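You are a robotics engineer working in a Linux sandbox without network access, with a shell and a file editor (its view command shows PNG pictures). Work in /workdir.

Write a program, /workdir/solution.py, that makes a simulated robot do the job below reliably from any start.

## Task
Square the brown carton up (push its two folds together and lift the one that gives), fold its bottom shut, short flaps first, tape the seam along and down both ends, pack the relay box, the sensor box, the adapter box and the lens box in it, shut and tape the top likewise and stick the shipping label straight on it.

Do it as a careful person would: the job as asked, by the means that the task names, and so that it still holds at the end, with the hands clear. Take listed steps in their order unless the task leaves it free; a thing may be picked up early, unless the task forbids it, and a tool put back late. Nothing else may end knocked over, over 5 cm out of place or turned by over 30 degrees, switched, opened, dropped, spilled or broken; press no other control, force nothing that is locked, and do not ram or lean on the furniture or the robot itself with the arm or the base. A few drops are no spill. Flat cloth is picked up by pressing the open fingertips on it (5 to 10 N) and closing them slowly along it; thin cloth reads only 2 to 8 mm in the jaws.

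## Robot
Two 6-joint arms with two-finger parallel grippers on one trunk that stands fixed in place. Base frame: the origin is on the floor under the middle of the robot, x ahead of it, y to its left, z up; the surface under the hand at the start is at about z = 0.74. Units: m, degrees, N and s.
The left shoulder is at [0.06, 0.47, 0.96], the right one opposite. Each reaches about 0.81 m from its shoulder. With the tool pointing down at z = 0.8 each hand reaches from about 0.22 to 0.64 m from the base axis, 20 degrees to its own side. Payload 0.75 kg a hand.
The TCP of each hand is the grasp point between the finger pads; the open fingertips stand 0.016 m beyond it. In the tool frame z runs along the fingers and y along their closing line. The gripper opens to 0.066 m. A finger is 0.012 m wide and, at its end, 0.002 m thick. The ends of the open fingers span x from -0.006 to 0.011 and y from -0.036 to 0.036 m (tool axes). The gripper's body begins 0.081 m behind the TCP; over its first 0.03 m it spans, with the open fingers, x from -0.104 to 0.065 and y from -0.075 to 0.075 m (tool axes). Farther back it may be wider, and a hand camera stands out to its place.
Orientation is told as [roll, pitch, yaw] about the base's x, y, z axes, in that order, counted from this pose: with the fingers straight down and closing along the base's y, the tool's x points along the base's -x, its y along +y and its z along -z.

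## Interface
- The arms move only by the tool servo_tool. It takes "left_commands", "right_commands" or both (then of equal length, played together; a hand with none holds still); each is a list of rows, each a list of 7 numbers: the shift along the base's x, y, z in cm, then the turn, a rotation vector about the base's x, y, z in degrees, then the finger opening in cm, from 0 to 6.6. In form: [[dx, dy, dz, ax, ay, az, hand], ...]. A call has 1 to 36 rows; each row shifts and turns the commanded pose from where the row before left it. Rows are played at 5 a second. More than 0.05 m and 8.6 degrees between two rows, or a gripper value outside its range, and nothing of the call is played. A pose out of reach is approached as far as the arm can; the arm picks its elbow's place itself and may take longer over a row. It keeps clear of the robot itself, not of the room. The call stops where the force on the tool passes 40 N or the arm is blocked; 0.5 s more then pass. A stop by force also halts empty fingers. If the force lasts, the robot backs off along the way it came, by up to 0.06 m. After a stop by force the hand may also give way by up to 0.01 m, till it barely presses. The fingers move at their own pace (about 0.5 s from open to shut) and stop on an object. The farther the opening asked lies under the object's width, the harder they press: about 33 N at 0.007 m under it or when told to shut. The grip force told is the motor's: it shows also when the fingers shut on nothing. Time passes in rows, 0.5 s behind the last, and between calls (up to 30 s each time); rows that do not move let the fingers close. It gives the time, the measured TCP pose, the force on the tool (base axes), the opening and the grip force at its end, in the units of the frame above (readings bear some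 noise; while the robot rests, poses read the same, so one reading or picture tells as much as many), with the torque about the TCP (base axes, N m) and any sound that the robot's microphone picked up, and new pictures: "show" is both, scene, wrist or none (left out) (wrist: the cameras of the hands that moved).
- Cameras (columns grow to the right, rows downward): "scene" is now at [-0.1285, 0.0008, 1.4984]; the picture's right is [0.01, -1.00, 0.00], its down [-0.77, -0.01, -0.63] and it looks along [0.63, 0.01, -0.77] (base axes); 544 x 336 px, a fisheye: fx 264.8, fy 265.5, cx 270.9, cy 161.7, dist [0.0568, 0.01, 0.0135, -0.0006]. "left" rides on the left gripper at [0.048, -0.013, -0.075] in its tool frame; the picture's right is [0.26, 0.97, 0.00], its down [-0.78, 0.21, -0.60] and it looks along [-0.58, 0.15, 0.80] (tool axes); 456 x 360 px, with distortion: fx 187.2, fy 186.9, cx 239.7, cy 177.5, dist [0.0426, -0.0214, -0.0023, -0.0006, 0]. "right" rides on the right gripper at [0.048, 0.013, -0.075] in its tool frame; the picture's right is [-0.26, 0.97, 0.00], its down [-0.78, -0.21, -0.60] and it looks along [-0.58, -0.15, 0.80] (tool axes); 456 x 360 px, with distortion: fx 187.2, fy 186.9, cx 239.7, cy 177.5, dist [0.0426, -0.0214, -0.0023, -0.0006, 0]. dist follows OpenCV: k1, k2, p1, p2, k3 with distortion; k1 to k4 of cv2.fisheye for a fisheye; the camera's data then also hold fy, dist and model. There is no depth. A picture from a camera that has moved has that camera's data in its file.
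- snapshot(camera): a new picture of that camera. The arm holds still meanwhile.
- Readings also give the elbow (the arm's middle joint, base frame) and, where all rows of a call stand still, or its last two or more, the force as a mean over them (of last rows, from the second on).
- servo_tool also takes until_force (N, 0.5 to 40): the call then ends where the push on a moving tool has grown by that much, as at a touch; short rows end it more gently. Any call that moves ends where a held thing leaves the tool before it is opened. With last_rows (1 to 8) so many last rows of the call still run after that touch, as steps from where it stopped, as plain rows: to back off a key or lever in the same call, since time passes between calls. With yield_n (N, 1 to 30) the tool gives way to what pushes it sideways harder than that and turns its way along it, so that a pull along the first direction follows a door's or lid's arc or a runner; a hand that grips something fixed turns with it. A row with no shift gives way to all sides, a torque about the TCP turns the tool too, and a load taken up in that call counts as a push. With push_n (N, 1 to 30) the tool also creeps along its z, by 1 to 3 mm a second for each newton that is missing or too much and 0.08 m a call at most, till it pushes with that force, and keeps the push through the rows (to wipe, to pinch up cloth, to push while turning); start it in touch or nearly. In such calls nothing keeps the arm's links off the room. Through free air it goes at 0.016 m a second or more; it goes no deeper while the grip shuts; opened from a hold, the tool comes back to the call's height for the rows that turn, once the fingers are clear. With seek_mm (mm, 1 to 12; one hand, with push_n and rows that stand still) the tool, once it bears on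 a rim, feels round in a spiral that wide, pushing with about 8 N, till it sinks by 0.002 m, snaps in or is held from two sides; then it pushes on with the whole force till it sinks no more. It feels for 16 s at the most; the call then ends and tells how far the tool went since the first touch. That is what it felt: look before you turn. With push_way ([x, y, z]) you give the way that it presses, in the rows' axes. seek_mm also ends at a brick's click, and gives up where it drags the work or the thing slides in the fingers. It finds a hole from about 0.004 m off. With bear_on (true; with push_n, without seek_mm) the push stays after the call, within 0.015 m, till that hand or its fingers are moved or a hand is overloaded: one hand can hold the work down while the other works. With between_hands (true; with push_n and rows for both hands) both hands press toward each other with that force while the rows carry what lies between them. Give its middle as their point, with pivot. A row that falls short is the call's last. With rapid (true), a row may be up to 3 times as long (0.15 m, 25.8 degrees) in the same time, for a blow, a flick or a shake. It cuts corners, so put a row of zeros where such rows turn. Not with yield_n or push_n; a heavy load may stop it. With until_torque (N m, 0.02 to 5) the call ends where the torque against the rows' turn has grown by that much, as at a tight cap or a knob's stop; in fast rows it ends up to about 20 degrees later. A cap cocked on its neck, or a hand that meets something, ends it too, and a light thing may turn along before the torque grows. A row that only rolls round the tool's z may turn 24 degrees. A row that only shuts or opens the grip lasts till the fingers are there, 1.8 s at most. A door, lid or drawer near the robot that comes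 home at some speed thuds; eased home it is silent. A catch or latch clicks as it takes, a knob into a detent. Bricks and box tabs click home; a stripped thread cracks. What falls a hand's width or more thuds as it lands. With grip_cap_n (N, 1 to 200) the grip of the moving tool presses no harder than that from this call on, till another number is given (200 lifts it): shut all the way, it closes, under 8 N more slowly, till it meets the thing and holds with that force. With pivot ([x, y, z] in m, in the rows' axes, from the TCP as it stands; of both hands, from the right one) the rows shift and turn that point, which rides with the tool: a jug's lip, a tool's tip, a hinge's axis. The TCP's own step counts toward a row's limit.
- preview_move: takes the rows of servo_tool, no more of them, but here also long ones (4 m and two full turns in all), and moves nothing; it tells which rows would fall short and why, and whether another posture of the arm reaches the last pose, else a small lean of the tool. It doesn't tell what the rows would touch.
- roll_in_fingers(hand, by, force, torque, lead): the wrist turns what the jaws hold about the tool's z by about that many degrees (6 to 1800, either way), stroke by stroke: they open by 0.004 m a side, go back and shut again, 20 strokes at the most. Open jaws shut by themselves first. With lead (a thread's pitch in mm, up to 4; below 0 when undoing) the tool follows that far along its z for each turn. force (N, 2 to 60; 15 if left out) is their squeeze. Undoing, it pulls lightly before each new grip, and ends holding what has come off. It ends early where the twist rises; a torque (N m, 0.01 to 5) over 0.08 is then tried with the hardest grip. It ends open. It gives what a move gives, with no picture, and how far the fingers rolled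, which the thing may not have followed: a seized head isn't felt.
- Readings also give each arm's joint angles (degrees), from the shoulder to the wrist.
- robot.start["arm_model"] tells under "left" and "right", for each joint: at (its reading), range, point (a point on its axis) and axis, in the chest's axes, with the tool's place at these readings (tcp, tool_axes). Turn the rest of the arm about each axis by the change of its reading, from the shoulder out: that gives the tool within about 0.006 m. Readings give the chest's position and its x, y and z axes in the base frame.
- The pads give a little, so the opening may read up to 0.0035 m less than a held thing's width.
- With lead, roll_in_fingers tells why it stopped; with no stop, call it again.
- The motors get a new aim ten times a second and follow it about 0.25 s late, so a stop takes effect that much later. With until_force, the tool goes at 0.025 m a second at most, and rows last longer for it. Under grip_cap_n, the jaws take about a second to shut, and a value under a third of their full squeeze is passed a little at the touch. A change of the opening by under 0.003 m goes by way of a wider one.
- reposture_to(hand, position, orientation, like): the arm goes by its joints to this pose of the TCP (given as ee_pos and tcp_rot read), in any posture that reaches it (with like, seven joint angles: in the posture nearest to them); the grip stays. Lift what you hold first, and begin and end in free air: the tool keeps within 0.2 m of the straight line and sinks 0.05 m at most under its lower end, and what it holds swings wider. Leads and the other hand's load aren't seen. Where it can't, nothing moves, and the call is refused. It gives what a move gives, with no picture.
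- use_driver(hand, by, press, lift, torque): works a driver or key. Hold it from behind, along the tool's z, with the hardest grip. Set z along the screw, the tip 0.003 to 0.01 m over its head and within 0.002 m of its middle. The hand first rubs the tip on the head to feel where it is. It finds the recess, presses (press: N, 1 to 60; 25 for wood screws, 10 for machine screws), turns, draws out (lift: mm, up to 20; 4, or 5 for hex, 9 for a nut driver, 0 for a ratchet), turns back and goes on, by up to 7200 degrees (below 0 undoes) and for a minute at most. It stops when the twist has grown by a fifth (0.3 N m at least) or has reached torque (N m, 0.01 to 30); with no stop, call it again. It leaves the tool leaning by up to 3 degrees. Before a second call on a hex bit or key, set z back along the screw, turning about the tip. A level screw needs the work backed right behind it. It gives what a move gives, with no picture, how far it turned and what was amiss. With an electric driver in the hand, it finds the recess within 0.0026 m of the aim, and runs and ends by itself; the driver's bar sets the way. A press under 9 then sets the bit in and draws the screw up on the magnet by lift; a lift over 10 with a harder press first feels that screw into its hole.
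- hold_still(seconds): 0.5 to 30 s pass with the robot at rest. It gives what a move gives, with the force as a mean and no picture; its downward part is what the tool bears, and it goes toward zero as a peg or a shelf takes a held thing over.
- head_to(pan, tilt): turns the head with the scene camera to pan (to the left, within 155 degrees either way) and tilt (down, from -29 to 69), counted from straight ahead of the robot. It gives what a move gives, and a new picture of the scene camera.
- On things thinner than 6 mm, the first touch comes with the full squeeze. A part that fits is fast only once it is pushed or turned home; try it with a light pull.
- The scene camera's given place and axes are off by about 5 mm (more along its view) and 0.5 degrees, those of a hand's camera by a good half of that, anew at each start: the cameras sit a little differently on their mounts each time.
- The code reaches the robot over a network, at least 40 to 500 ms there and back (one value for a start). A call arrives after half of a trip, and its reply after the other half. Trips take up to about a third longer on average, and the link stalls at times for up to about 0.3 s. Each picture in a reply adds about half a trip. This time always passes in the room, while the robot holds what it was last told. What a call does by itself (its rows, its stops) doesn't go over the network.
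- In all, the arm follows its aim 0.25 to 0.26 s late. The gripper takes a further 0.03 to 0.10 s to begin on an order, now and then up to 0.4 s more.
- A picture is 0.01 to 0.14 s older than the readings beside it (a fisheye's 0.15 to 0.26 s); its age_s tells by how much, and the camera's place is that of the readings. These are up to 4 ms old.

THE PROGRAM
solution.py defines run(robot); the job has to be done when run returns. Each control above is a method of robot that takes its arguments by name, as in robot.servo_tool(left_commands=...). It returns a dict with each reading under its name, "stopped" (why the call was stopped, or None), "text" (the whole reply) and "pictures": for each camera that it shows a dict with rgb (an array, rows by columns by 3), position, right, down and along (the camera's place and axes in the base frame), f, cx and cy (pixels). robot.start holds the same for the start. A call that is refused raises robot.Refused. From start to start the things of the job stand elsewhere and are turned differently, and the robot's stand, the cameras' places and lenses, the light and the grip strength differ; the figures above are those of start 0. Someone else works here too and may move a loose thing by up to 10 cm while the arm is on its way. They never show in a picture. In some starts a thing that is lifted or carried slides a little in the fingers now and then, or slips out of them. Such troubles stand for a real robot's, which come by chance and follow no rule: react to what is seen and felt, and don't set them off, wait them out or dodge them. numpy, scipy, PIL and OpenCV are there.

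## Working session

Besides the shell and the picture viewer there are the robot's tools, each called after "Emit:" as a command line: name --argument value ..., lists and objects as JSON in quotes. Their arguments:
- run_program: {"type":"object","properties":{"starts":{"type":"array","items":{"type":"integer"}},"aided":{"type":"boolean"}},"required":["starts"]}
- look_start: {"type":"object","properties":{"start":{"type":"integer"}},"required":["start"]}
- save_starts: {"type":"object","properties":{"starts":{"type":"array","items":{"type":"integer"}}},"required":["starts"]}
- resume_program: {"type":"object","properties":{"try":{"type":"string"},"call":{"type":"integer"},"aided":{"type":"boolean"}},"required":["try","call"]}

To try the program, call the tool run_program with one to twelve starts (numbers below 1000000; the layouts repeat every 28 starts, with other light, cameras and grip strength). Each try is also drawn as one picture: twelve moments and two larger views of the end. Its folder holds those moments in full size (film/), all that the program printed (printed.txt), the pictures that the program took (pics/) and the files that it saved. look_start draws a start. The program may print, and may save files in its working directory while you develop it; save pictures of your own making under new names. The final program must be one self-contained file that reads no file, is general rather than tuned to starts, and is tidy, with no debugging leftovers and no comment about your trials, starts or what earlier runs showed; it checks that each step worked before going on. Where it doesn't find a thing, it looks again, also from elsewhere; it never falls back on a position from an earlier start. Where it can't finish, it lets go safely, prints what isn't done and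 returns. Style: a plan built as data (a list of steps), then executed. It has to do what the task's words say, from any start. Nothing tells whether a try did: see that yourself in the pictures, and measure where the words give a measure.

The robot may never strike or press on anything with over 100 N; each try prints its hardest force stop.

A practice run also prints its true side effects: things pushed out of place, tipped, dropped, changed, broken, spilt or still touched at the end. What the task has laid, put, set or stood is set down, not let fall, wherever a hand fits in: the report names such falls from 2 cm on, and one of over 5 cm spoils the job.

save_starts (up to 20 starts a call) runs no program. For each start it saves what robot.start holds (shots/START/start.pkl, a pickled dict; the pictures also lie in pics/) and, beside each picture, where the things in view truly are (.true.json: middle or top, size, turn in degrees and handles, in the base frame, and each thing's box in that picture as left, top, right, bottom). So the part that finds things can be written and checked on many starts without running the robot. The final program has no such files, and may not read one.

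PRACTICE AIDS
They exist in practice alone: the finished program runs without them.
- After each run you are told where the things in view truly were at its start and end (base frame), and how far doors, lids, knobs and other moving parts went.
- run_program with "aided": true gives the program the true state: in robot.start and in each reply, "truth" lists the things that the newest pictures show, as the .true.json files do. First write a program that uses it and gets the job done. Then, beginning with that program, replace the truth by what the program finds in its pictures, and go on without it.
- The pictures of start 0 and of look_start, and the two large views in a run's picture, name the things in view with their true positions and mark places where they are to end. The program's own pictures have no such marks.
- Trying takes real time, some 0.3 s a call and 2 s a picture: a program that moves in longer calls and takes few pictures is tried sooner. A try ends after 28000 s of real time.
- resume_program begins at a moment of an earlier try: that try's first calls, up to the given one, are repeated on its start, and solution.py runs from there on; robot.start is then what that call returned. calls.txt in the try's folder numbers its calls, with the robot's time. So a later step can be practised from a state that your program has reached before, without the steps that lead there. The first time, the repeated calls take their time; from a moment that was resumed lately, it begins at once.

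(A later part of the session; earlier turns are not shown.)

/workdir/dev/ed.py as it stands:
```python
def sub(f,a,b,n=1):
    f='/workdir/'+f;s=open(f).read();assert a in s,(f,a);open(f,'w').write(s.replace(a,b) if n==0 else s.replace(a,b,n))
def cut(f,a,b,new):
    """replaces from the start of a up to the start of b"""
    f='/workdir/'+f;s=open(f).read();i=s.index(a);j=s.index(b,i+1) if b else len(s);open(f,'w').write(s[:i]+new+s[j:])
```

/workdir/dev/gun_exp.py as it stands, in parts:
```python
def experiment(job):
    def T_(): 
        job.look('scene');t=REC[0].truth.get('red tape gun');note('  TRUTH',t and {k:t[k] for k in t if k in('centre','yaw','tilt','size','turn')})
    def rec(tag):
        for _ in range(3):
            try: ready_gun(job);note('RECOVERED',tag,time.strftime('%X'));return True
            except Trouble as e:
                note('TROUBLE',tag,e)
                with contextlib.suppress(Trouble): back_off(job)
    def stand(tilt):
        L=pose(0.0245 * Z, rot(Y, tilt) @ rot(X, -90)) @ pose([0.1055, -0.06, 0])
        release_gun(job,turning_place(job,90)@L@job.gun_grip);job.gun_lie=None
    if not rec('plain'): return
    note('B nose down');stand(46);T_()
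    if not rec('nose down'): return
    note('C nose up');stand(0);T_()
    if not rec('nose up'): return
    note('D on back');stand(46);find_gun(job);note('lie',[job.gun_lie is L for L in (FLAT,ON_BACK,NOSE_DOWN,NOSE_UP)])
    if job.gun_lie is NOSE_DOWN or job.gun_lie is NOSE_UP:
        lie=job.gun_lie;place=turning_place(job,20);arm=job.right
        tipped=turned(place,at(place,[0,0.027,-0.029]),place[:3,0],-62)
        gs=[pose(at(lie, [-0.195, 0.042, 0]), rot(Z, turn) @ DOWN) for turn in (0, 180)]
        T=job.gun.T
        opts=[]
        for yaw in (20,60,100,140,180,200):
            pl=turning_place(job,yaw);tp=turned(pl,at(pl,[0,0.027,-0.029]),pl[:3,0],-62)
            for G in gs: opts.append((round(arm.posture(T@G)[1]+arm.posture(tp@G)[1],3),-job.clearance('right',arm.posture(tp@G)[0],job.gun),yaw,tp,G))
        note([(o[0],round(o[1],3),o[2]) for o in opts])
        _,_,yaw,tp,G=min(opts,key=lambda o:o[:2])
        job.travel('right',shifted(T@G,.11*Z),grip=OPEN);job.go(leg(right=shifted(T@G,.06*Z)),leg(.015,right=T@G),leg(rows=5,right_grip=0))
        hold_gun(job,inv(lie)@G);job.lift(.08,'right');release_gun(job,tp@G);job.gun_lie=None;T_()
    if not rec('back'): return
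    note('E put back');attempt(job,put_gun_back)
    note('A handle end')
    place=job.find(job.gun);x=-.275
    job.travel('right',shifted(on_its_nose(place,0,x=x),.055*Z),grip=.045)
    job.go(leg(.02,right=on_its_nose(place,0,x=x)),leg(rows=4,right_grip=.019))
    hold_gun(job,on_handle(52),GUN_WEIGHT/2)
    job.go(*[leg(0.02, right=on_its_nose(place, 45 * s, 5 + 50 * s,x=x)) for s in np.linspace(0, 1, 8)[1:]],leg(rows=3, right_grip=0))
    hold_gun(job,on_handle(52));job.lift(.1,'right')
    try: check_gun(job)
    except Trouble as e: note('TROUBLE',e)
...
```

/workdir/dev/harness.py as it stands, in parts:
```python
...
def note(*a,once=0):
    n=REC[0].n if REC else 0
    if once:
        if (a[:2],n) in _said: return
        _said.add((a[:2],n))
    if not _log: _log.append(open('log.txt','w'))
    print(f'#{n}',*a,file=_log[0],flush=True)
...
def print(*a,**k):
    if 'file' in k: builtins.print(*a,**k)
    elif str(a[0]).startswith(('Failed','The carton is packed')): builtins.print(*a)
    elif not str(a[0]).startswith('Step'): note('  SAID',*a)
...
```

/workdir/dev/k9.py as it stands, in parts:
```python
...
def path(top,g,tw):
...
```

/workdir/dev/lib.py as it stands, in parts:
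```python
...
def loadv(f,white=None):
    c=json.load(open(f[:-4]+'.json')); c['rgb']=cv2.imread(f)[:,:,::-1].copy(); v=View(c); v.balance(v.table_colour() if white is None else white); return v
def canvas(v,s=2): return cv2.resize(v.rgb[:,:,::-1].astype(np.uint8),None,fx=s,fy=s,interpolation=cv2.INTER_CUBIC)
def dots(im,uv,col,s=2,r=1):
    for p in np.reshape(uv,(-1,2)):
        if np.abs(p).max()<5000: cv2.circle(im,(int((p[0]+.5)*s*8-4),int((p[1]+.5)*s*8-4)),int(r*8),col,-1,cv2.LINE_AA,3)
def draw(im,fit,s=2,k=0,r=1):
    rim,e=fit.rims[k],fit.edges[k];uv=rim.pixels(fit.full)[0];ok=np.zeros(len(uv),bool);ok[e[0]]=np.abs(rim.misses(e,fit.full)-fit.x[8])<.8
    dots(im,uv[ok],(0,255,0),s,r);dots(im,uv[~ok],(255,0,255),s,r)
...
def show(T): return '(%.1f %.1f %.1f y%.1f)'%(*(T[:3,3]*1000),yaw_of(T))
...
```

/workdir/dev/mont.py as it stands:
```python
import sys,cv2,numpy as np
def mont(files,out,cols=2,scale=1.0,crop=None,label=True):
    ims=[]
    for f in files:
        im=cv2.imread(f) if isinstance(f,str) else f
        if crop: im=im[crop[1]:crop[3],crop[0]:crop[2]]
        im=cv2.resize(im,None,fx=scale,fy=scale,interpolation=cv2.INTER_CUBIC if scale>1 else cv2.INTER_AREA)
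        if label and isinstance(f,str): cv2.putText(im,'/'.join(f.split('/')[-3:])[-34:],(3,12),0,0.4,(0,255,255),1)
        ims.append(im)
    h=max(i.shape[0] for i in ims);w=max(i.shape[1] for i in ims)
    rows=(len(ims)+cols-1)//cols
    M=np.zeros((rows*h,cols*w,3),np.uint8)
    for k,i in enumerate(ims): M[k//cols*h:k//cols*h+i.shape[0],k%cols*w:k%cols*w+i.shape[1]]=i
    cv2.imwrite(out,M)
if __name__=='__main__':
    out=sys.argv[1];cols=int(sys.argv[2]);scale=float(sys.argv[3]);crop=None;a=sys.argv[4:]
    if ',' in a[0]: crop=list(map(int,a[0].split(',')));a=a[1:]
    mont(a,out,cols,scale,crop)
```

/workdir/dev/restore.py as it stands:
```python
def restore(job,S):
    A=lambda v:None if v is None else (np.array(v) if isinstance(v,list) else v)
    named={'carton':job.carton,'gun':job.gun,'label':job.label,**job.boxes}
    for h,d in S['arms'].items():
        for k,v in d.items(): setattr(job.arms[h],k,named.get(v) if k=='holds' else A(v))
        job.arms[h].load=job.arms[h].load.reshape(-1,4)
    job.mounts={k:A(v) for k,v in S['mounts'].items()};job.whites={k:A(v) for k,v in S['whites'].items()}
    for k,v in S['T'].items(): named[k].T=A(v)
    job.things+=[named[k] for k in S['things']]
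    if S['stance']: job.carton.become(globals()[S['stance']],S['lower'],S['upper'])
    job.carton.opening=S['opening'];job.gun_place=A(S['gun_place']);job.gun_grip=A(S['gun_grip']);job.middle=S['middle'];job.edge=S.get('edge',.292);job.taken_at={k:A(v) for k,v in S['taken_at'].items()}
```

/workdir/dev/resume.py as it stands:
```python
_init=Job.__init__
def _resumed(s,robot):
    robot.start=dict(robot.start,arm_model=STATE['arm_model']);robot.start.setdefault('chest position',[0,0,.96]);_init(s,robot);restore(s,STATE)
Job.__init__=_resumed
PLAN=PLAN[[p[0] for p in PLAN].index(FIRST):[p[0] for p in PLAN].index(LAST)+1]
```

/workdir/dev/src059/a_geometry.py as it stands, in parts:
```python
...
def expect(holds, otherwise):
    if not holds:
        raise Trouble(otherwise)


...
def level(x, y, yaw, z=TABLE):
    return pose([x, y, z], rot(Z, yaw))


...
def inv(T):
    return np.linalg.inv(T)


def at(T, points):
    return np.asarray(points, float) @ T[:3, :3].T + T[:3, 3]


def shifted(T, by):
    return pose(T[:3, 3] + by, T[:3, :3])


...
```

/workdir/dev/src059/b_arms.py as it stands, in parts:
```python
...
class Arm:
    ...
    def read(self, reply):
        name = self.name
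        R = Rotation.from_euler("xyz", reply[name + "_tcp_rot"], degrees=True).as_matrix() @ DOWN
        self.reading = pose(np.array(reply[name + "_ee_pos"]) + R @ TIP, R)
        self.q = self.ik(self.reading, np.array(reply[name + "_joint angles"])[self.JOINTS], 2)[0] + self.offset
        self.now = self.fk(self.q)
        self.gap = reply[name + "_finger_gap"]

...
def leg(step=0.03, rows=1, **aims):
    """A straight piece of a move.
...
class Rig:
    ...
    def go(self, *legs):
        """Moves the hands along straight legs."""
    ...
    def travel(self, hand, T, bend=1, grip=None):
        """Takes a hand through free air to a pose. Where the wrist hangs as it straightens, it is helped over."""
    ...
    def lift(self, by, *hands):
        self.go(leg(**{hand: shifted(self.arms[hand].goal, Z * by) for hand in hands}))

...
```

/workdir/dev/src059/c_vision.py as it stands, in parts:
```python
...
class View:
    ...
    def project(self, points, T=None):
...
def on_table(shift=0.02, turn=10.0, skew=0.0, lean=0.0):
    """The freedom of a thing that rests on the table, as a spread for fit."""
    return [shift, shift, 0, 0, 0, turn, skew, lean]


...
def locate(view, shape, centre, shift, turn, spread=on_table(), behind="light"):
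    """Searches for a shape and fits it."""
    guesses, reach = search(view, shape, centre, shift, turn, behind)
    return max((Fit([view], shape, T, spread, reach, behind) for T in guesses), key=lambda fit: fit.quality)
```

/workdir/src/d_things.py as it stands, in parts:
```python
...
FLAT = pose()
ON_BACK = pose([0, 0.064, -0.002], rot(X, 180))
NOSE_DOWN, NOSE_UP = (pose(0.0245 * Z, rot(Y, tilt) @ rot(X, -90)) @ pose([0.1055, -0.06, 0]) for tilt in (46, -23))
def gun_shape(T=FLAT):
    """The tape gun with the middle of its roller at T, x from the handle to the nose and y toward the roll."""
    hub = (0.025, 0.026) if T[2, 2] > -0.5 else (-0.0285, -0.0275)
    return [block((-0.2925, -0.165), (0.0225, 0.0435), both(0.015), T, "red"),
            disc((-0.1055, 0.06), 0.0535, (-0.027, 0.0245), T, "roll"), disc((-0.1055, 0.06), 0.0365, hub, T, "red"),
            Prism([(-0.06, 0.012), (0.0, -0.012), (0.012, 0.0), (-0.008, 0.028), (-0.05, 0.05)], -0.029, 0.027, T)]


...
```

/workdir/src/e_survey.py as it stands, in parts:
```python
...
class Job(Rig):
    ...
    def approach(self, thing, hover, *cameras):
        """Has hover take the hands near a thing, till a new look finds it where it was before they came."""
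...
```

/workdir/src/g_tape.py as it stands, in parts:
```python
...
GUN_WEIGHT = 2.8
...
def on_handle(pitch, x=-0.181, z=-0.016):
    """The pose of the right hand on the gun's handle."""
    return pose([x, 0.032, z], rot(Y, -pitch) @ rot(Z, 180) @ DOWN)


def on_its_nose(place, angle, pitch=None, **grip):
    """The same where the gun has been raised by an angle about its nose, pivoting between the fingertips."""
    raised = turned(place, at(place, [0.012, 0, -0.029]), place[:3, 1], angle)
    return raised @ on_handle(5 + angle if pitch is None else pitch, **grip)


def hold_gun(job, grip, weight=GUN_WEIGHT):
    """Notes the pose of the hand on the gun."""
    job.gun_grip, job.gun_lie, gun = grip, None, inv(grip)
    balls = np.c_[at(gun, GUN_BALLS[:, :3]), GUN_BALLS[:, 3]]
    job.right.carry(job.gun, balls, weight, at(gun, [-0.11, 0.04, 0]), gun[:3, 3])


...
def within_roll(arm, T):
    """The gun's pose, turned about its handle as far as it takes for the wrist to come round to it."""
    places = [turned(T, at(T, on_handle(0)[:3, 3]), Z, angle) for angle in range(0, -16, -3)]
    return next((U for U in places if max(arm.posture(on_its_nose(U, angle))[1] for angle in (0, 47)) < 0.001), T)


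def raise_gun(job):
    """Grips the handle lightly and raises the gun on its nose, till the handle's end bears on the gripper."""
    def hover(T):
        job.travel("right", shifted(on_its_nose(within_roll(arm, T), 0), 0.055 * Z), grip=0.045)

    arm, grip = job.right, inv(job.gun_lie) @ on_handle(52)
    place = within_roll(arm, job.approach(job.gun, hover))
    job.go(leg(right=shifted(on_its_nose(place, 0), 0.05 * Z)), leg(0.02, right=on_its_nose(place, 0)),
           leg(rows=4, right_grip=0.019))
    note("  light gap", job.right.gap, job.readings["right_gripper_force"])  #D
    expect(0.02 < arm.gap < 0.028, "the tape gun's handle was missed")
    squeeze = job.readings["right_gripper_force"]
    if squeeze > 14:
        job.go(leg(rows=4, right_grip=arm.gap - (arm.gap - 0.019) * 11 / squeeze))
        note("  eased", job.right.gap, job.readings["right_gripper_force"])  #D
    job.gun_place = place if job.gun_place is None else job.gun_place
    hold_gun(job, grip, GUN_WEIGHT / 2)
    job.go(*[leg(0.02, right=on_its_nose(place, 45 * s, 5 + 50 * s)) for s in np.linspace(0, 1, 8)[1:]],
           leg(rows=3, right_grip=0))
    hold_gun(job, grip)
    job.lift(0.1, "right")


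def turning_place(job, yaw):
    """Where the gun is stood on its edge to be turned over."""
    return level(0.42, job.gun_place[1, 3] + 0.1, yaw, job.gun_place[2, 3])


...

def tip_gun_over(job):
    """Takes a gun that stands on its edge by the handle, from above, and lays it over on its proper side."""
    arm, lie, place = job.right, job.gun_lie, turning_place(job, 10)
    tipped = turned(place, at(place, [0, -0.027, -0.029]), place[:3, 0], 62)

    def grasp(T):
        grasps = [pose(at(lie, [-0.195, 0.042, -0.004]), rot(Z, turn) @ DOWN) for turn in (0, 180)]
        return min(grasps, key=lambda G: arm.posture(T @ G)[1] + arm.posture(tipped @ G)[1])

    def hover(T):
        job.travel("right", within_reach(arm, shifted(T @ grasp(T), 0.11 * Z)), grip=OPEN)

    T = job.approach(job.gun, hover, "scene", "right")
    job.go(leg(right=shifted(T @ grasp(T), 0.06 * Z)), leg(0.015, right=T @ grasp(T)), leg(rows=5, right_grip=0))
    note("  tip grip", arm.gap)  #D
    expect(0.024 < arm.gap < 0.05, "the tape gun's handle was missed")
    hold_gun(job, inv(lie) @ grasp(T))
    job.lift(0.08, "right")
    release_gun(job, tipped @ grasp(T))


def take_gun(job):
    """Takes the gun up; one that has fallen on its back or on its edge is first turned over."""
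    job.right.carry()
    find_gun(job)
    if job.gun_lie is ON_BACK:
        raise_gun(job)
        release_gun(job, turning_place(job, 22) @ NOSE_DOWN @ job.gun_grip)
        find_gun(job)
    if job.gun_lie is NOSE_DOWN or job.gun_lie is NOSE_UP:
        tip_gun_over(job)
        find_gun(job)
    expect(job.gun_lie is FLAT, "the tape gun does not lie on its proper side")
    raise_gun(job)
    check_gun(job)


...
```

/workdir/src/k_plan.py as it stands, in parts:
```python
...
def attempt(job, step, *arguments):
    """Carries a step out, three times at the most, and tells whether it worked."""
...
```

View /workdir/view/a.png

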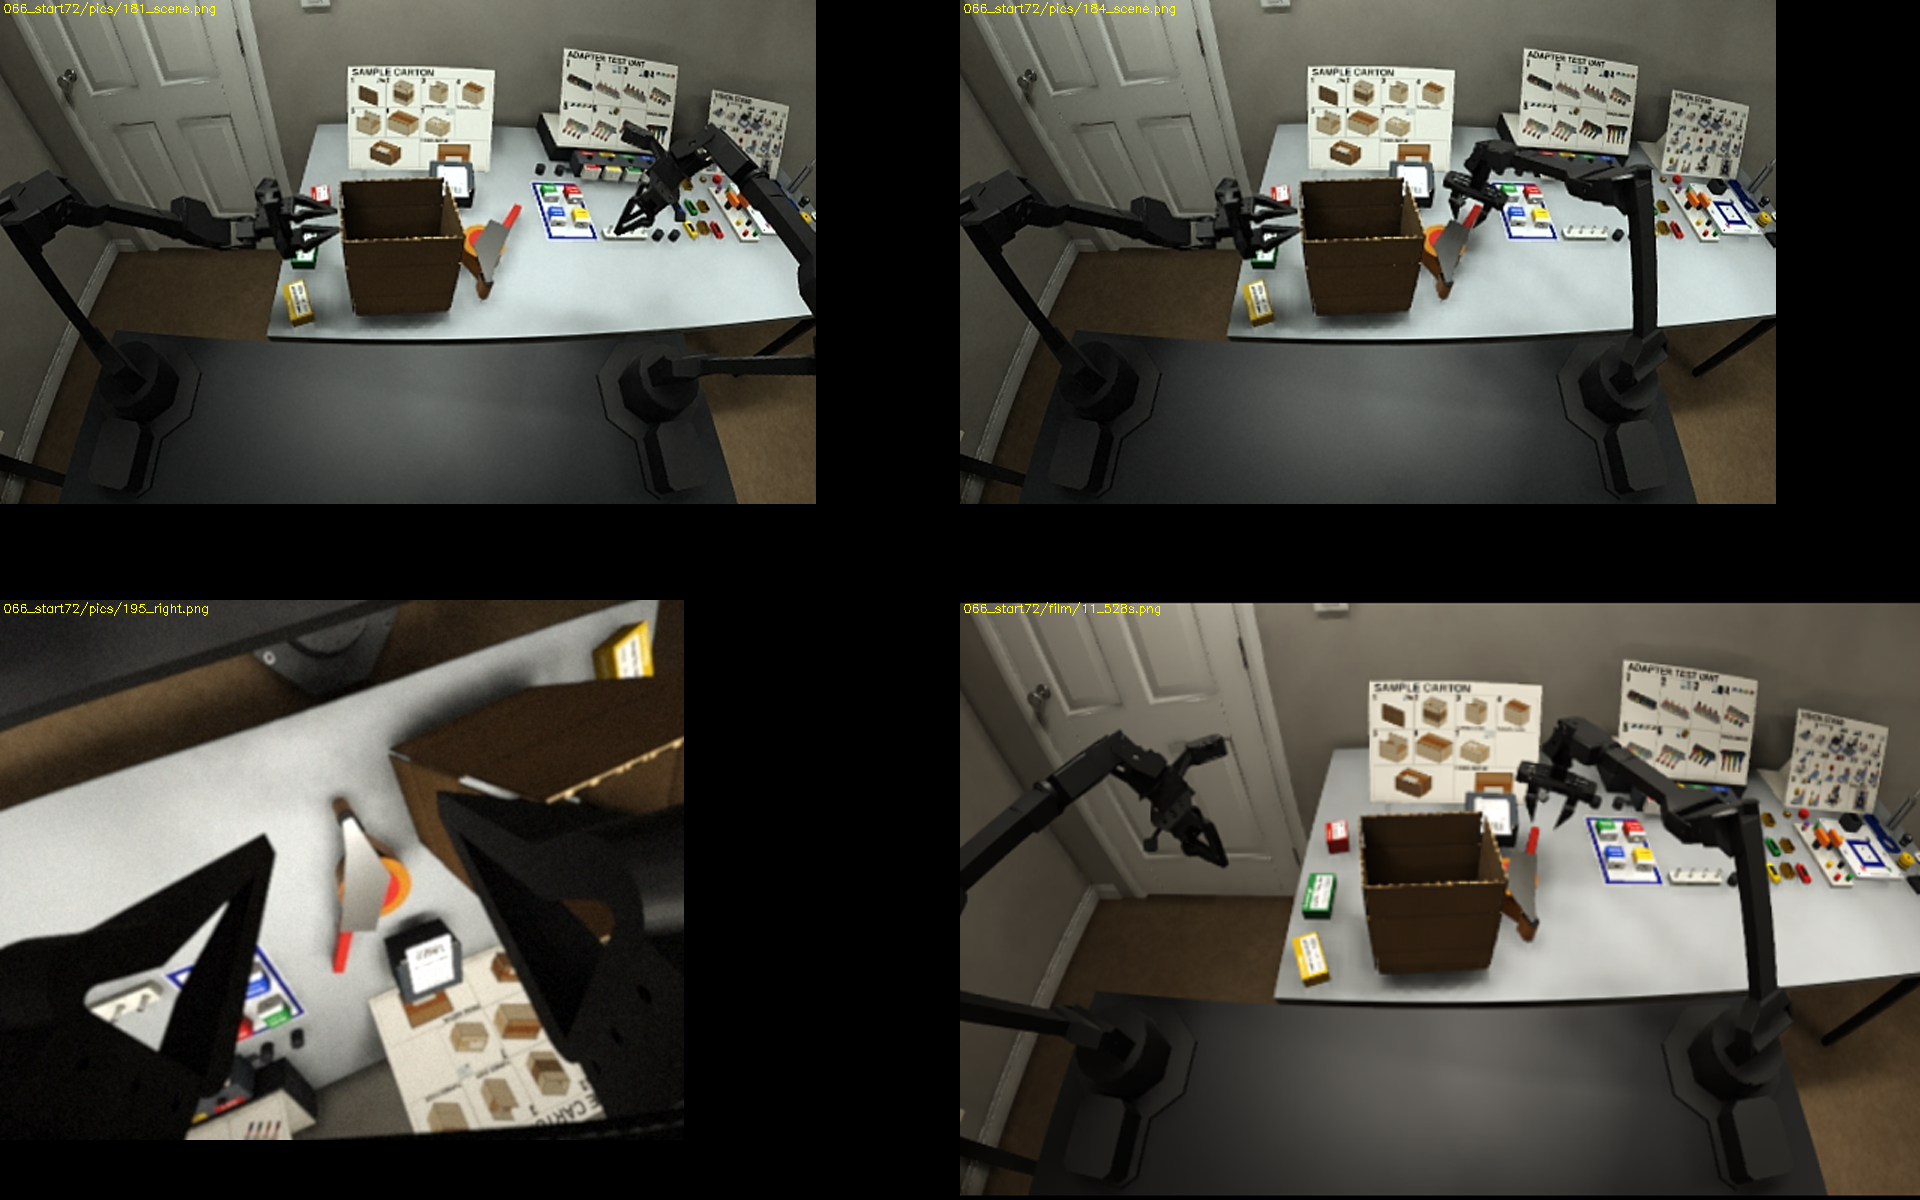

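```bash
cd /workdir; grep -l "held thing left" runs/*/log.txt runs/*/printed.txt 2>/dev/null; for f in $(grep -l "held thing left" runs/*/log.txt); do echo $f; grep -B4 -A3 "held thing left" $f | cut -c1-150 | head -12; done | head -120; for s in 85 93; do grep -B2 -A2 Trouble runs/059_start$s/printed.txt; done
```

```text
runs/047_start22/log.txt
runs/048_start2/log.txt
runs/050_start13/log.txt
runs/050_start18/log.txt
runs/051_start20/log.txt
runs/054_start60/log.txt
runs/054_start72/log.txt
runs/054_start73/log.txt
runs/059_start85/printed.txt
runs/059_start93/printed.txt
runs/047_start22/log.txt
#181 TROUBLE the relay box was missed
#181   SAID Trouble: the relay box was missed.
#184   see relay box (482.1 179.2 740.0 y0.4) q0.80 n39 err [ 0. -1.] 0
#187   see relay box (481.8 180.4 740.0 y0.2) q0.95 n192 err [-0.  0.] 0
#189   ! ['stopped in row 7 (left hand): the held thing left the tool; the commanded pose is now the measured one']
#189 TROUBLE a move was stopped (stopped in row 7 (left hand): the held thing left the tool; the commanded pose is now the measured one)
#189   SAID Trouble: a move was stopped (stopped in row 7 (left hand): the held thing left the tool; the commanded pose is now the measured one).
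#192   see relay box (482.3 182.2 740.0 y-0.2) q0.78 n38 err [ 1. -1.] -0
#195   see relay box (480.7 183.0 740.0 y-0.3) q0.90 n176 err [-0. -0.] -0
#198   see carton (361.9 -17.1 740.0 y19.2) q0.82 n154 err [ 2. -3.] -1 bb:90 bt:-29 bw:88 fb:90 ft:-31 lt:-0 rb:90 rt:-0 rw:92
runs/048_start2/log.txt
#108 == tape the bottom seam from one end t=243 18:18:21
#109   see tape gun (555.0 -344.1 769.0 y2.5) q0.94 n93 
#111   see tape gun (555.2 -344.1 769.0 y2.5) q0.89 n75 err [-6. -4.] -0
#112   light gap 0.0221 10.0
#113   ! ['stopped in row 9 (right hand): the held thing left the tool; the commanded pose is now the measured one']
#116 TROUBLE the tape gun is not in the fingers
#116   SAID Trouble: the tape gun is not in the fingers.
#119   see carton (373.8 -41.9 740.0 y15.2) q0.96 n160 err [-4.  1.] 0 bb:86 bt:1 bw:88 fb:86 ft:2 lb:90 lt:-0 lw:92 rb:90
runs/050_start13/log.txt
#387 == tape the top seam from the other end t=913 20:03:58
#388   see tape gun (623.7 -347.9 769.0 y-4.0) q0.96 n92 err [-2. -4.] -1
#390   see tape gun (623.3 -347.9 769.0 y-3.9) q0.88 n79 err [-2. -4.] -1
#391   light gap 0.0218 13.2
#392   ! ['stopped in row 12 (right hand): the held thing left the tool; the commanded pose is now the measured one']
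#392 TROUBLE stopped in row 12 (right hand): the held thing left the tool
#392   SAID Trouble: stopped in row 12 (right hand): the held thing left the tool.
#396   see tape gun (618.9 -364.3 769.0 y-7.8) q0.94 n87 err [-2. -4.] -1
#397 resync right [0.01 1.13] [  25.   23.  108.   -3.   46. -145.] [  24.   22.  108.   -4.   46. -145.]
#399   see tape gun (618.1 -365.0 769.0 y-8.0) q0.87 n75 err [-2. -4.] -1
runs/050_start18/log.txt
#169   see tape gun (606.2 -354.5 769.0 y6.2) q0.84 n76 err [-1. -3.] -1
#169 route right 8 0 0.003 [0.061 0.011]
#171   see tape gun (606.1 -354.7 769.0 y6.1) q0.88 n70 err [-1. -3.] -1
#172   light gap 0.0218 17.5
#173   ! ['stopped in row 12 (right hand): the held thing left the tool; the commanded pose is now the measured one']
#173 TROUBLE stopped in row 12 (right hand): the held thing left the tool
#173   SAID Trouble: stopped in row 12 (right hand): the held thing left the tool.
#177   see tape gun (606.2 -377.8 769.0 y6.2) q0.88 n84 err [-1. -4.] -1
#178   trim right [-4.7  0.6 -5.3]
#179   see tape gun (606.5 -377.6 769.0 y6.3) q0.89 n68 err [-1. -4.] -1
runs/051_start20/log.txt
#114   ! ['heard: rip, rip']
#114    middle [-2.  0. 11.] heard: rip, rip
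#118   ! ['heard: snap']
#121   held [-180.   34.  -14.] g48 tw-0.2 q0.64 gap21.7 [ 1.  2. -0.]
#123   ! ['stopped in row 1 (right hand): the held thing left the tool; the commanded pose is now the measured one']
#123 TROUBLE stopped in row 1 (right hand): the held thing left the tool
#123   SAID Trouble: stopped in row 1 (right hand): the held thing left the tool.
#126   trim right [-1.5 -1.4 -5.5]
#127   see tape gun (639.9 -331.6 769.0 y32.6) q0.87 n81 err [ 7. -1.] -0
#128   see tape gun (639.6 -331.3 769.0 y32.7) q0.86 n80 err [ 7. -1.] -0
--
#284   see lens box (344.3 189.3 740.0 y0.0) q0.85 n39 err [2. 0.] 0
runs/054_start60/log.txt
#218 == pack the sensor box t=530 21:34:49
#219   see sensor box (356.3 229.7 740.0 y0.2) q0.83 n43 err [ 0. -2.] 0
#219 route left 0 -30 0.015 [0.054 0.041]
#223   see sensor box (356.7 229.2 740.0 y0.4) q0.89 n171 err [ 1. -3.] 0
#225   ! ['stopped in row 7 (left hand): the held thing left the tool; the commanded pose is now the measured one']
#225 TROUBLE stopped in row 7 (left hand): the held thing left the tool
#225   SAID Trouble: stopped in row 7 (left hand): the held thing left the tool.
#227 resync left [0.013 1.244] [ 62.  40.  50. -11.  70. 169.] [ 62.  41.  45. -12.  75. 169.]
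#229   packed (-30.8 -41.9 0.0 y90.3) 0.46 [0.358, 0.23, 0.756]
#230   see sensor box (359.5 227.4 740.0 y-2.1) q0.87 n45 err [ 2. -3.] -0
#230 route left 0 -30 0.002 [0.05  0.038]
#234   see sensor box (359.8 227.0 740.0 y-1.5) q0.89 n170 err [ 2. -3.] 1
runs/054_start72/log.txt
#102   see tape gun (619.2 -352.9 769.0 y2.6) q0.88 n84 err [11.  5.] -0
#103   light gap 0.0218 12.0
#106   held [-181.   32.   -8.] g52 tw-0.1 q0.76 gap21.8 [11.  3. -5.]
#108   see carton (386.8 -42.6 740.0 y1.2) q0.92 n163 err [9. 6.] 0 bb:90 bt:1 bw:88 fb:90 lb:90 lt:-0 lw:92 rb:90
#109   ! ['heard: thud', 'stopped in row 5 (right hand): the held thing left the tool; the commanded pose is now the measured one']
#109 TROUBLE stopped in row 5 (right hand): the held thing left the tool
#109   SAID Trouble: stopped in row 5 (right hand): the held thing left the tool.
#111   see tape gun (391.8 -168.3 769.0 y113.6) q0.34 n29 
#111 look again for tape gun
#113   see tape gun (392.1 -167.8 769.0 y113.4) q0.38 n32 
runs/054_start73/log.txt
#150 == tape the bottom seam from the other end t=356 21:29:16
#151   see tape gun (606.3 -359.1 769.0 y2.4) q0.94 n90 err [ 5. -1.] -1
#153   see tape gun (606.1 -358.3 769.0 y2.7) q0.91 n73 err [ 4. -1.] -0
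#154   light gap 0.0218 8.7
#156   ! ['stopped in row 4 (right hand): the held thing left the tool; the commanded pose is now the measured one']
#156 TROUBLE stopped in row 4 (right hand): the held thing left the tool
#156   SAID Trouble: stopped in row 4 (right hand): the held thing left the tool.
#158   see tape gun (511.0 -468.9 769.0 y16.9) q0.92 n88 err [ 4. -1.] -1
#160   trim right [-0.8 -0.5 -8.3]
#161   see tape gun (510.9 -468.7 769.0 y17.0) q0.92 n80 err [ 4. -1.] -1
Step 9: turn it another quarter.
Step 10: tape the bottom seam from the other end.
Trouble: stopped in row 10 (right hand): the held thing left the tool.
Step 11: turn the carton upright.
Step 12: spread the long top flaps.
Step 20: fold the long top flaps.
Step 21: tape the top seam from one end.
Trouble: stopped in row 8 (right hand): the held thing left the tool.
Step 22: turn the carton a quarter round.
Step 23: turn it another quarter.
```

```bash
cd /workdir; python3 - <<'EOF'
import sys;sys.path.insert(0,'dev')
from ed import *
cut('src/g_tape.py','def raise_gun(job):','def turning_place','''def raise_gun(job):
    """Grips the handle lightly and raises the gun on its nose, till the handle's end bears on the gripper.

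    On its back, the gun is taken farther along the handle, behind its side plate.
    """
    def hover(T):
        job.travel("right", shifted(on_its_nose(within_roll(arm, T), 0, x=x), 0.055 * Z), grip=0.045)

    arm, x = job.right, -0.181 if job.gun_lie is FLAT else -0.212
    grip, place = inv(job.gun_lie) @ on_handle(52, x), within_roll(arm, job.approach(job.gun, hover))
    job.go(leg(right=shifted(on_its_nose(place, 0, x=x), 0.05 * Z)), leg(0.02, right=on_its_nose(place, 0, x=x)),
           leg(rows=4, right_grip=0.019))
    note("  light gap", job.right.gap, job.readings["right_gripper_force"])  #D
    expect(0.02 < arm.gap < 0.028, "the tape gun's handle was missed")
    squeeze = job.readings["right_gripper_force"]
    if squeeze > 14:
        job.go(leg(rows=4, right_grip=arm.gap - (arm.gap - 0.019) * 11 / squeeze))
        note("  eased", job.right.gap, job.readings["right_gripper_force"])  #D
    job.gun_place = place if job.gun_place is None else job.gun_place
    hold_gun(job, grip, GUN_WEIGHT / 2)
    job.go(*[leg(0.02, right=on_its_nose(place, 45 * s, 5 + 50 * s, x=x)) for s in np.linspace(0, 1, 8)[1:]],
           leg(rows=3, right_grip=0))
    hold_gun(job, grip)
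    job.lift(0.1, "right")


''')
s=open('dev/gun_exp.py').read()
s=s.replace("""    note('B nose down');stand(46);T_()
    if not rec('nose down'): return
    note('C nose up');stand(0);T_()
    if not rec('nose up'): return
""","")
s=s.replace("for yaw in (20,60,100,140,180,200)","for yaw in (20,40,60)")
open('dev/gun_exp.py','w').write(s)
EOF
sed -n '/def raise_gun/,/def turning_place/p' src/g_tape.py | tail -5; cat dev/ed.py; sh dev/make.sh dev/restore.py dev/st/060_start72_71.py dev/gun_exp.py dev/resume.py
```

```text
    hold_gun(job, grip)
    job.lift(0.1, "right")


def turning_place(job, yaw):
def sub(f,a,b,n=1):
    f='/workdir/'+f;s=open(f).read();assert a in s,(f,a);open(f,'w').write(s.replace(a,b) if n==0 else s.replace(a,b,n))
def cut(f,a,b,new):
    """replaces from the start of a up to the start of b"""
    f='/workdir/'+f;s=open(f).read();i=s.index(a);j=s.index(b,i+1) if b else len(s);open(f,'w').write(s[:i]+new+s[j:])
```

Emit:
resume_program --try "060_start72" --call 71 --aided true

```text
start 72: the program ran to its end; ended at 379 s after 77 calls; force stops 4, the hardest at 54 N; side effects: none; picture: runs/067_start72/film.png
truly, at the start (base frame, m): relay box middle [0.465, 0.231, 0.755], turned 0.0 degrees; brown carton inside top [0.394, 0.018, 0.818], turned -118.0 degrees; sensor box middle [0.311, 0.225, 0.756], turned 22.0 degrees; adapter box middle [0.615, 0.098, 0.757], turned -100.0 degrees; lens box middle [0.632, 0.215, 0.762], turned 11.0 degrees; shipping label middle [0.65, -0.138, 0.815], turned -93.0 degrees; brown carton back bottom flap middle [0.283, -0.092, 0.751], turned to 0.0 degrees (shut 90.0, open 0.0); brown carton back wall middle [0.361, -0.135, 0.751], turned to 178.0 degrees (shut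 90.0, open 0.0); brown carton front bottom flap middle [0.355, 0.039, 0.742], turned to 0.0 degrees (shut 90.0, open 0.0); brown carton left bottom flap middle [0.373, 0.064, 0.748], turned to 0.0 degrees (shut 90.0, open 0.0); brown carton left wall middle [0.447, 0.024, 0.748], turned to 2.0 degrees (shut 90.0, open 0.0); brown carton back top flap middle [0.44, -0.177, 0.751], turned to 0.0 degrees (shut 90.0, open 0.0); brown carton front top flap middle [0.511, -0.045, 0.742], turned to 0.0 degrees (shut 90.0, open 0.0); brown carton left top flap middle [0.522, -0.017, 0.748], turned to 0.0 degrees (shut 90.0, open 0.0); red tape gun middle [0.459, -0.313, 0.769], turned 5.0 degrees
truly, at the end (base frame, m): brown carton middle [0.297, 0.01, 0.866], turned -87.0 degrees; relay box middle [0.465, 0.231, 0.755], turned 0.0 degrees; brown carton inside top [0.373, 0.014, 0.911], turned -87.0 degrees; sensor box middle [0.311, 0.225, 0.756], turned 22.0 degrees; adapter box middle [0.615, 0.098, 0.757], turned -100.0 degrees; lens box middle [0.632, 0.215, 0.762], turned 11.0 degrees; shipping label middle [0.65, -0.138, 0.815], turned -93.0 degrees; red tape gun middle [0.351, -0.283, 0.767], turned 45.0 degrees; brown carton left bottom flap middle [0.367, 0.124, 0.951], turned to 1.5 degrees (shut 90.0, open 0.0); brown carton right wall middle [0.379, -0.089, 0.866], turned to 93.1 degrees (shut 90.0, open 0.0); brown carton right bottom flap middle [0.379, -0.089, 0.951], turned to -0.0 degrees (shut 90.0, open 0.0); brown carton right top flap middle [0.379, -0.088, 0.782], turned to 1.5 degrees (shut 90.0, open 0.0); brown carton left wall middle [0.367, 0.125, 0.866], turned to 93.1 degrees (shut 90.0, open 0.0); brown carton front bottom flap middle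 [0.297, 0.01, 0.955], turned to 0.2 degrees (shut 90.0, open 0.0); brown carton back bottom flap middle [0.449, 0.026, 0.955], turned to -0.0 degrees (shut 90.0, open 0.0); brown carton front top flap middle [0.297, 0.01, 0.778], turned to 0.3 degrees (shut 90.0, open 0.0)
truly, parts that move: brown carton back bottom flap turns from 90 (shut) to 0 (open) degrees: 0 at the start, 0 to 0 on the way, -0 at the end; brown carton back wall turns from 90 (shut) to 0 (open) degrees: 178 at the start, 62.8 to 178 on the way, 86.9 at the end; brown carton front bottom flap turns from 90 (shut) to 0 (open) degrees: 0 at the start, 0 to 0.2 on the way, 0.2 at the end; brown carton left bottom flap turns from 90 (shut) to 0 (open) degrees: 0 at the start, 0 to 2.7 on the way, 1.5 at the end; brown carton left wall turns from 90 (shut) to 0 (open) degrees: 2 at the start, 2 to 117.2 on the way, 93.1 at the end; brown carton back top flap turns from 90 (shut) to 0 (open) degrees: 0 at the start, 0 to 0.8 on the way, 0.8 at the end; brown carton front top flap turns from 90 (shut) to 0 (open) degrees: 0 at the start, 0 to 0.3 on the way, 0.3 at the end; brown carton left top flap turns from 90 (shut) to 0 (open) degrees: 0 at the start, 0 to 0 on the way, -0 at the end
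The carton is packed, taped and labelled.
```

```bash
cd /workdir; cut -c1-170 runs/067_start72/log.txt | sed -n '13,200p'
```

```text
#16 RECOVERED plain 02:20:48
#16 D on back
#16 route right 0 -30 0.003 [ 0.068 -0.019]
#17   trim right [-3.   2.5 -4.9]
#21   lies [('(549.0 -267.0 769.0 y68.5)', 0.54, 47), ('(541.4 -226.8 769.0 y73.2)', 0.34, 33), ('(581.3 -439.0 769.0 y-37.2)', 0.36, 20), ('(428.1 -330.6 769.0 y93.5)', 
#22   see tape gun (428.9 -329.8 769.0 y93.0) q0.78 n124 
#22 lie [False, False, False, True]
#22 [(np.float64(0.0), np.float64(0.027), 20), (np.float64(0.0), np.float64(0.027), 20), (np.float64(0.0), np.float64(0.038), 40), (np.float64(0.0), np.float64(0.025), 40
#24   ! ['stopped in row 7 (right hand): the force on the tool passed its limit at 40 N (the readings are from after the stop); the commanded pose is now the me']
#24 TROUBLE stopped in row 7 (right hand): the force on the tool passed its limit at 40 N
#24   SAID Trouble: stopped in row 7 (right hand): the force on the tool passed its limit at 40 N.
#28   see tape gun (413.5 -306.3 768.8 y86.6) q0.47 n74 err [-68. -87.] 14
#28 look again for tape gun
#31   trim right [ 5.4 -2.7  7.8]
#32   see tape gun (414.0 -306.1 768.8 y86.3) q0.47 n74 err [-68. -86.] 13
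#33   trim right [ 3.  -1.9  5.4]
#34   see tape gun (432.4 -322.1 768.8 y86.8) q0.37 n92 err [ -49. -105.] 14
#34 TROUBLE plain the tape gun is not to be seen as it should be
#36   lies [('(522.9 -229.5 769.0 y72.8)', 0.91, 81), ('(437.5 -207.5 769.0 y91.0)', 0.59, 55), ('(418.6 -293.4 769.0 y43.0)', 0.68, 61), ('(413.2 -305.9 769.0 y86.8)', 0
#37   see tape gun (523.3 -229.9 769.0 y72.7) q0.91 n81 err [10.  6.] -0
#39   see tape gun (523.7 -229.8 769.0 y72.6) q0.88 n74 err [10.  6.] -0
#40   light gap 0.0221 12.4
#43   held [-178.   32.  -13.] g50 tw0.0 q0.61 gap21.8 [11.  1. -4.]
#43 RECOVERED plain 02:23:06
#43 D on back
#43 route right 36 -30 -0.007 [ 0.027 -0.019]
#48   lies [('(544.5 -237.7 769.0 y65.6)', 0.6, 55), ('(561.0 -225.3 769.0 y63.0)', 0.33, 30), ('(424.0 -297.3 769.0 y-88.8)', 0.51, 48), ('(422.5 -297.9 769.0 y89.2)', 0
#49   see tape gun (424.3 -298.1 769.0 y88.7) q0.84 n126 err [-42. -98.] 1
#49 lie [False, False, False, True]
#49 [(np.float64(0.0), np.float64(0.027), 20), (np.float64(0.0), np.float64(0.027), 20), (np.float64(0.0), np.float64(0.038), 40), (np.float64(0.0), np.float64(0.025), 40
#50   trim right [ 3.7 -2.   3.3]
#52 route right 8 -15 0.001 [ 0.036 -0.03 ]
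#53   trim right [-2.  -3.9  1. ]
#54   ! ['the right wrist leant on something, up to 10 N']
#55   ! ["right hand out of reach, approached as far as the arm can: row 8 (row 8: the arm would meet the robot's body; short by 0.014 m and 0.0 degrees)", 'the right wri
#55 TROUBLE a hand could not follow its way
#55   SAID Trouble: a hand could not follow its way.
#56 route right 36 -30 -0.011 [0.027 0.191]
#57 resync right [0.013 1.954] [ -0. -21. 116.  24.  84. -47.] [  0. -22. 117.  25.  86. -47.]
#59   lies [('(495.4 -321.6 769.0 y7.9)', 0.43, 35), ('(470.7 -220.0 769.0 y34.9)', 0.77, 72), ('(581.4 -439.5 769.0 y-37.0)', 0.36, 20), ('(823.1 -157.6 769.0 y136.7)', 
#60   see tape gun (470.7 -219.8 769.0 y35.0) q0.75 n70 err [-12.  36.] -2
#62   see tape gun (470.7 -220.1 769.0 y34.9) q0.83 n57 err [-12.  36.] -2
#63   ! ['stopped in row 5 (right hand): the force on the tool passed its limit at 46 N (the readings are from after the stop); the commanded pose is now the me']
#63 TROUBLE plain stopped in row 5 (right hand): the force on the tool passed its limit at 46 N
#66   see tape gun (473.9 -208.3 769.0 y37.3) q0.75 n66 err [-12.  36.] -3
#67   trim right [-4.7 -4.6 -0.7]
#68   see tape gun (473.5 -208.6 769.0 y37.4) q0.90 n63 err [-12.  36.] -3
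#69   ! ['stopped in row 4 (right hand): the force on the tool passed its limit at 40 N (the readings are from after the stop); the commanded pose is now the me']
#69 TROUBLE plain stopped in row 4 (right hand): the force on the tool passed its limit at 40 N
#72   see tape gun (474.1 -205.4 769.0 y38.7) q0.82 n67 err [-13.  35.] -2
#74   see tape gun (473.8 -206.1 769.0 y38.5) q0.86 n60 err [-14.  35.] -2
#75   ! ['stopped in row 5 (right hand): the force on the tool passed its limit at 54 N (the readings are from after the stop); the commanded pose is now the me']
#75 TROUBLE plain stopped in row 5 (right hand): the force on the tool passed its limit at 54 N
#77 END t=379 02:25:24
```

```bash
cd /workdir; cat dev/lib.py | head -70; ls runs/067_start72/film; ls runs/067_start72/pics | tail -14 | tr '\n' ' '
```

```text
import json,pickle,glob,sys,time,os
def note(*a,**k): print(*a)
for f in sorted(glob.glob('/workdir/src/*.py')): exec(compile(open(f).read(),f,'exec'))
sys.path.insert(0,'/workdir/dev')
from mont import mont
np.set_printoptions(precision=4,suppress=True,linewidth=200)
def loadv(f,white=None):
    c=json.load(open(f[:-4]+'.json')); c['rgb']=cv2.imread(f)[:,:,::-1].copy(); v=View(c); v.balance(v.table_colour() if white is None else white); return v
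def canvas(v,s=2): return cv2.resize(v.rgb[:,:,::-1].astype(np.uint8),None,fx=s,fy=s,interpolation=cv2.INTER_CUBIC)
def dots(im,uv,col,s=2,r=1):
    for p in np.reshape(uv,(-1,2)):
        if np.abs(p).max()<5000: cv2.circle(im,(int((p[0]+.5)*s*8-4),int((p[1]+.5)*s*8-4)),int(r*8),col,-1,cv2.LINE_AA,3)
def draw(im,fit,s=2,k=0,r=1):
    rim,e=fit.rims[k],fit.edges[k];uv=rim.pixels(fit.full)[0];ok=np.zeros(len(uv),bool);ok[e[0]]=np.abs(rim.misses(e,fit.full)-fit.x[8])<.8
    dots(im,uv[ok],(0,255,0),s,r);dots(im,uv[~ok],(255,0,255),s,r)
def recs(run):
    f=open(sorted(glob.glob(f'/workdir/runs/{run}*'))[0]+'/rec.pkl','rb');out=[]
    while True:
        try: out.append(pickle.load(f))
        except EOFError: return out
def show(T): return '(%.1f %.1f %.1f y%.1f)'%(*(T[:3,3]*1000),yaw_of(T))
class Player:
    """a rig that only reads what a run recorded"""
    Refused=KeyError
    def __init__(s,run): s.R=recs(run);s.start=s.R[0];s.k=0
    def snapshot(s,camera): return s.R[s.k][2]
def shots_of(run,upto=None):
    P=Player(run);rig=Rig(P);out=[]
    for k in range(1,upto or len(P.R)):
        P.k=k;n,kw,r=P.R[k]
        if n=='snapshot':
            c=kw['camera'];v=rig.look(c);out.append((c,rig.arms[c].q if c in HANDS else None,v))
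        else: rig.take(r)
    return rig,out,P
def rig22(run):
    """rig for old runs on start 22 with the calibration of 041"""
    if not os.path.exists('/tmp/c22.pkl'):
        rig,S,P=shots_of('041_start22');adjust(rig,S[:-1],locate(S[0][2],flat_carton(),level(.4,-.05,0),.16,45).T)
        pickle.dump((rig.mounts,{h:a.offset for h,a in rig.arms.items()},rig.whites),open('/tmp/c22.pkl','wb'))
    m,o,w=pickle.load(open('/tmp/c22.pkl','rb'));P=Player(run);rig=Rig(P);rig.mounts=m;rig.whites=w
    for h in HANDS: rig.arms[h].offset=o[h]
    return rig,P
def view_at(rig,P,k):
    for j in range(max(1,k-6),k): rig.readings.update(P.R[j][2])
    P.k=k;return rig.look(P.R[k][1]['camera'])
def truth_at(P,k): return {t['name'].replace('brown carton','c').strip():t for t in P.R[k][2].get('truth',[])}
def job_at(run,n):
    exec(open('/workdir/dev/restore.py').read(),globals());d={};exec(open(f'/workdir/dev/st/{run}_{n}.py').read(),d)
    P=Player.__new__(Player);P.start=pickle.load(open(f'/workdir/runs/{run}/rec.pkl','rb'));job=Job(P);restore(job,d['STATE']);return job
00_178s.png
01_185s.png
02_201s.png
03_226s.png
04_241s.png
05_274s.png
06_286s.png
07_316s.png
08_342s.png
09_354s.png
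10_370s.png
11_379s.png
158_scene.json 158_scene.png 159_scene.json 159_scene.png 161_scene.json 161_scene.png 165_scene.json 165_scene.png 167_scene.json 167_scene.png 171_scene.json 171_scene.png 173_scene.json 173_scene.png 
```

```bash
cd /workdir; cat > /tmp/a.py <<'EOF'
import sys;sys.path.insert(0,'/workdir/dev')
from lib import *
ims=[]
for f,T,box in(('runs/067_start72/pics/159_scene.png',level(.4707,-.2198,35,.769),(310,150,420,250)),('runs/066_start72/pics/195_right.png',level(.3858,-.1338,154.3,.769),(180,110,310,270))):
    v=loadv(f);fit=locate(v,gun_shape(ON_BACK),T,.05,15,on_table(),'light');print(show(fit.T),fit.quality)
    s=7;im=canvas(v,s);draw(im,fit,s,r=2)
    for x in np.arange(-.29,-.1,.02):
        p=v.project(at(fit.T,[[x,.032,.027]]));dots(im,p,(255,255,0) if abs(x+.21)>.005 else (0,255,255),s,3)
    ims.append(cv2.resize(im[box[1]*s:box[3]*s,box[0]*s:box[2]*s],None,fx=700/((box[3]-box[1])*s),fy=700/((box[3]-box[1])*s)))
cv2.imwrite('view/a.png',np.hstack([i[:699] for i in ims]))
EOF
python3 /tmp/a.py
```

```text
(469.2 -205.8 769.0 y34.8) 0.696969696969697
(344.3 -152.5 769.0 y153.9) 0.5379746835443038
```

View /workdir/view/a.png

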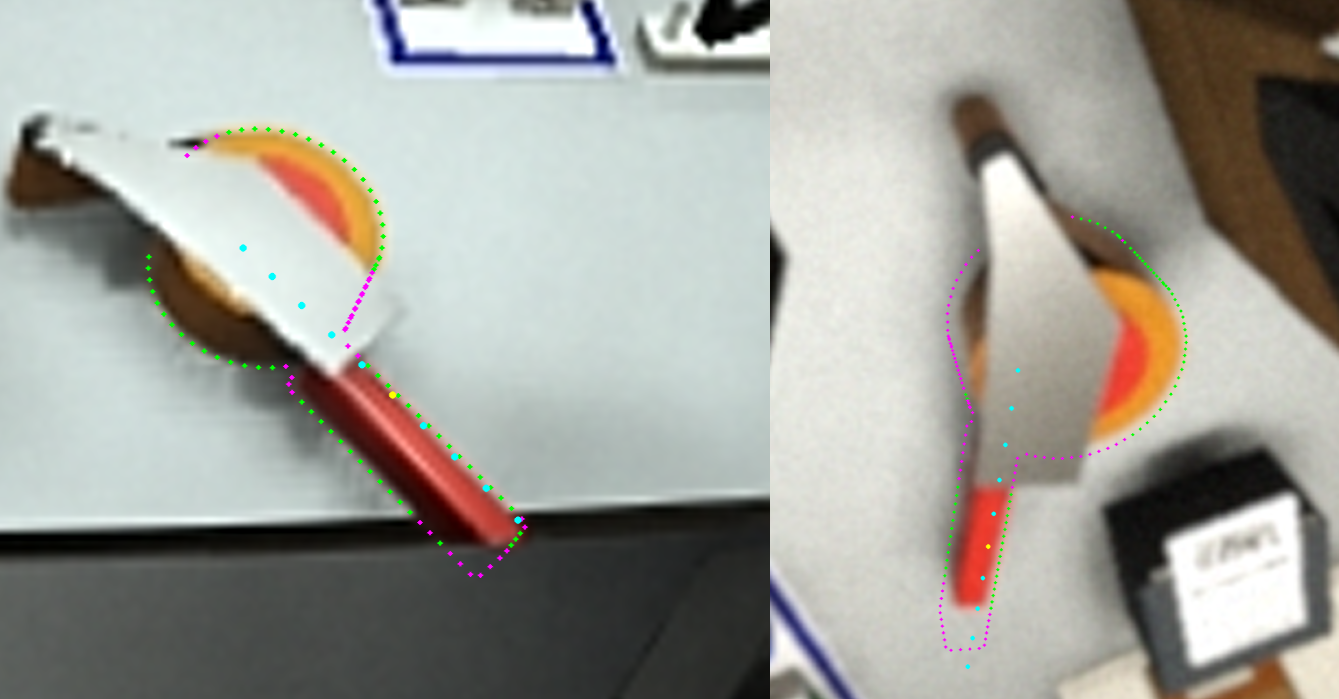

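```bash
cd /workdir; python3 - <<'EOF'
import sys;sys.path.insert(0,'dev')
from ed import *
sub('src/g_tape.py','else -0.212','else -0.228')
g=open('src/g_tape.py').read()
f=g[g.index('def tip_gun_over'):g.index('def take_gun')].replace('def tip_gun_over','def tip_back').replace('turning_place(job, 10)','turning_place(job, 75)').replace('[0, -0.027, -0.029]), place[:3, 0], 62)','[0, 0.027, -0.029]), place[:3, 0], -62)')
s=open('dev/gun_exp.py').read()
i=s.index("    if job.gun_lie is NOSE_DOWN or job.gun_lie is NOSE_UP:");j=s.index("    if not rec('back'): return")
s=s[:i]+"    tip_back(job);job.gun_lie=None;T_()\n"+s[j:]
s=s.replace("    if not rec('back'): return\n","    rec('back')\n")
# handle-end test first
a=s.index("    note('E put back')");b=s.index("PLAN=[")
A=s[a:b];s=s[:a]+"    attempt(job,put_gun_back)\n"+s[b:]
A=A.replace("    note('E put back');attempt(job,put_gun_back)\n","").replace("    attempt(job,put_gun_back)\n","")
s=s.replace("    if not rec('plain'): return\n",A)
open('dev/gun_exp.py','w').write(f+s+"def attempt(job,step,*a):\n    try: step(job,*a)\n    except Trouble as e: note('TROUBLE',e)\n    return True\n")
EOF
tail -36 dev/gun_exp.py; sh dev/make.sh dev/restore.py dev/st/060_start72_71.py dev/gun_exp.py dev/resume.py
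```

```text
    hold_gun(job, inv(lie) @ grasp(T))
    job.lift(0.08, "right")
    release_gun(job, tipped @ grasp(T))


def experiment(job):
    def T_(): 
        job.look('scene');t=REC[0].truth.get('red tape gun');note('  TRUTH',t and {k:t[k] for k in t if k in('centre','yaw','tilt','size','turn')})
    def rec(tag):
        for _ in range(3):
            try: ready_gun(job);note('RECOVERED',tag,time.strftime('%X'));return True
            except Trouble as e:
                note('TROUBLE',tag,e)
                with contextlib.suppress(Trouble): back_off(job)
    def stand(tilt):
        L=pose(0.0245 * Z, rot(Y, tilt) @ rot(X, -90)) @ pose([0.1055, -0.06, 0])
        release_gun(job,turning_place(job,90)@L@job.gun_grip);job.gun_lie=None
    note('A handle end')
    place=job.find(job.gun);x=-.275
    job.travel('right',shifted(on_its_nose(place,0,x=x),.055*Z),grip=.045)
    job.go(leg(.02,right=on_its_nose(place,0,x=x)),leg(rows=4,right_grip=.019))
    hold_gun(job,on_handle(52),GUN_WEIGHT/2)
    job.go(*[leg(0.02, right=on_its_nose(place, 45 * s, 5 + 50 * s,x=x)) for s in np.linspace(0, 1, 8)[1:]],leg(rows=3, right_grip=0))
    hold_gun(job,on_handle(52));job.lift(.1,'right')
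    try: check_gun(job)
    except Trouble as e: note('TROUBLE',e)
    if not rec('handle end'): return
    note('D on back');stand(46);find_gun(job);note('lie',[job.gun_lie is L for L in (FLAT,ON_BACK,NOSE_DOWN,NOSE_UP)])
    tip_back(job);job.gun_lie=None;T_()
    rec('back')
    attempt(job,put_gun_back)
PLAN=[PLAN[4],('x',experiment)];FIRST='stand it bottom up';LAST='x'
def attempt(job,step,*a):
    try: step(job,*a)
    except Trouble as e: note('TROUBLE',e)
    return True
```

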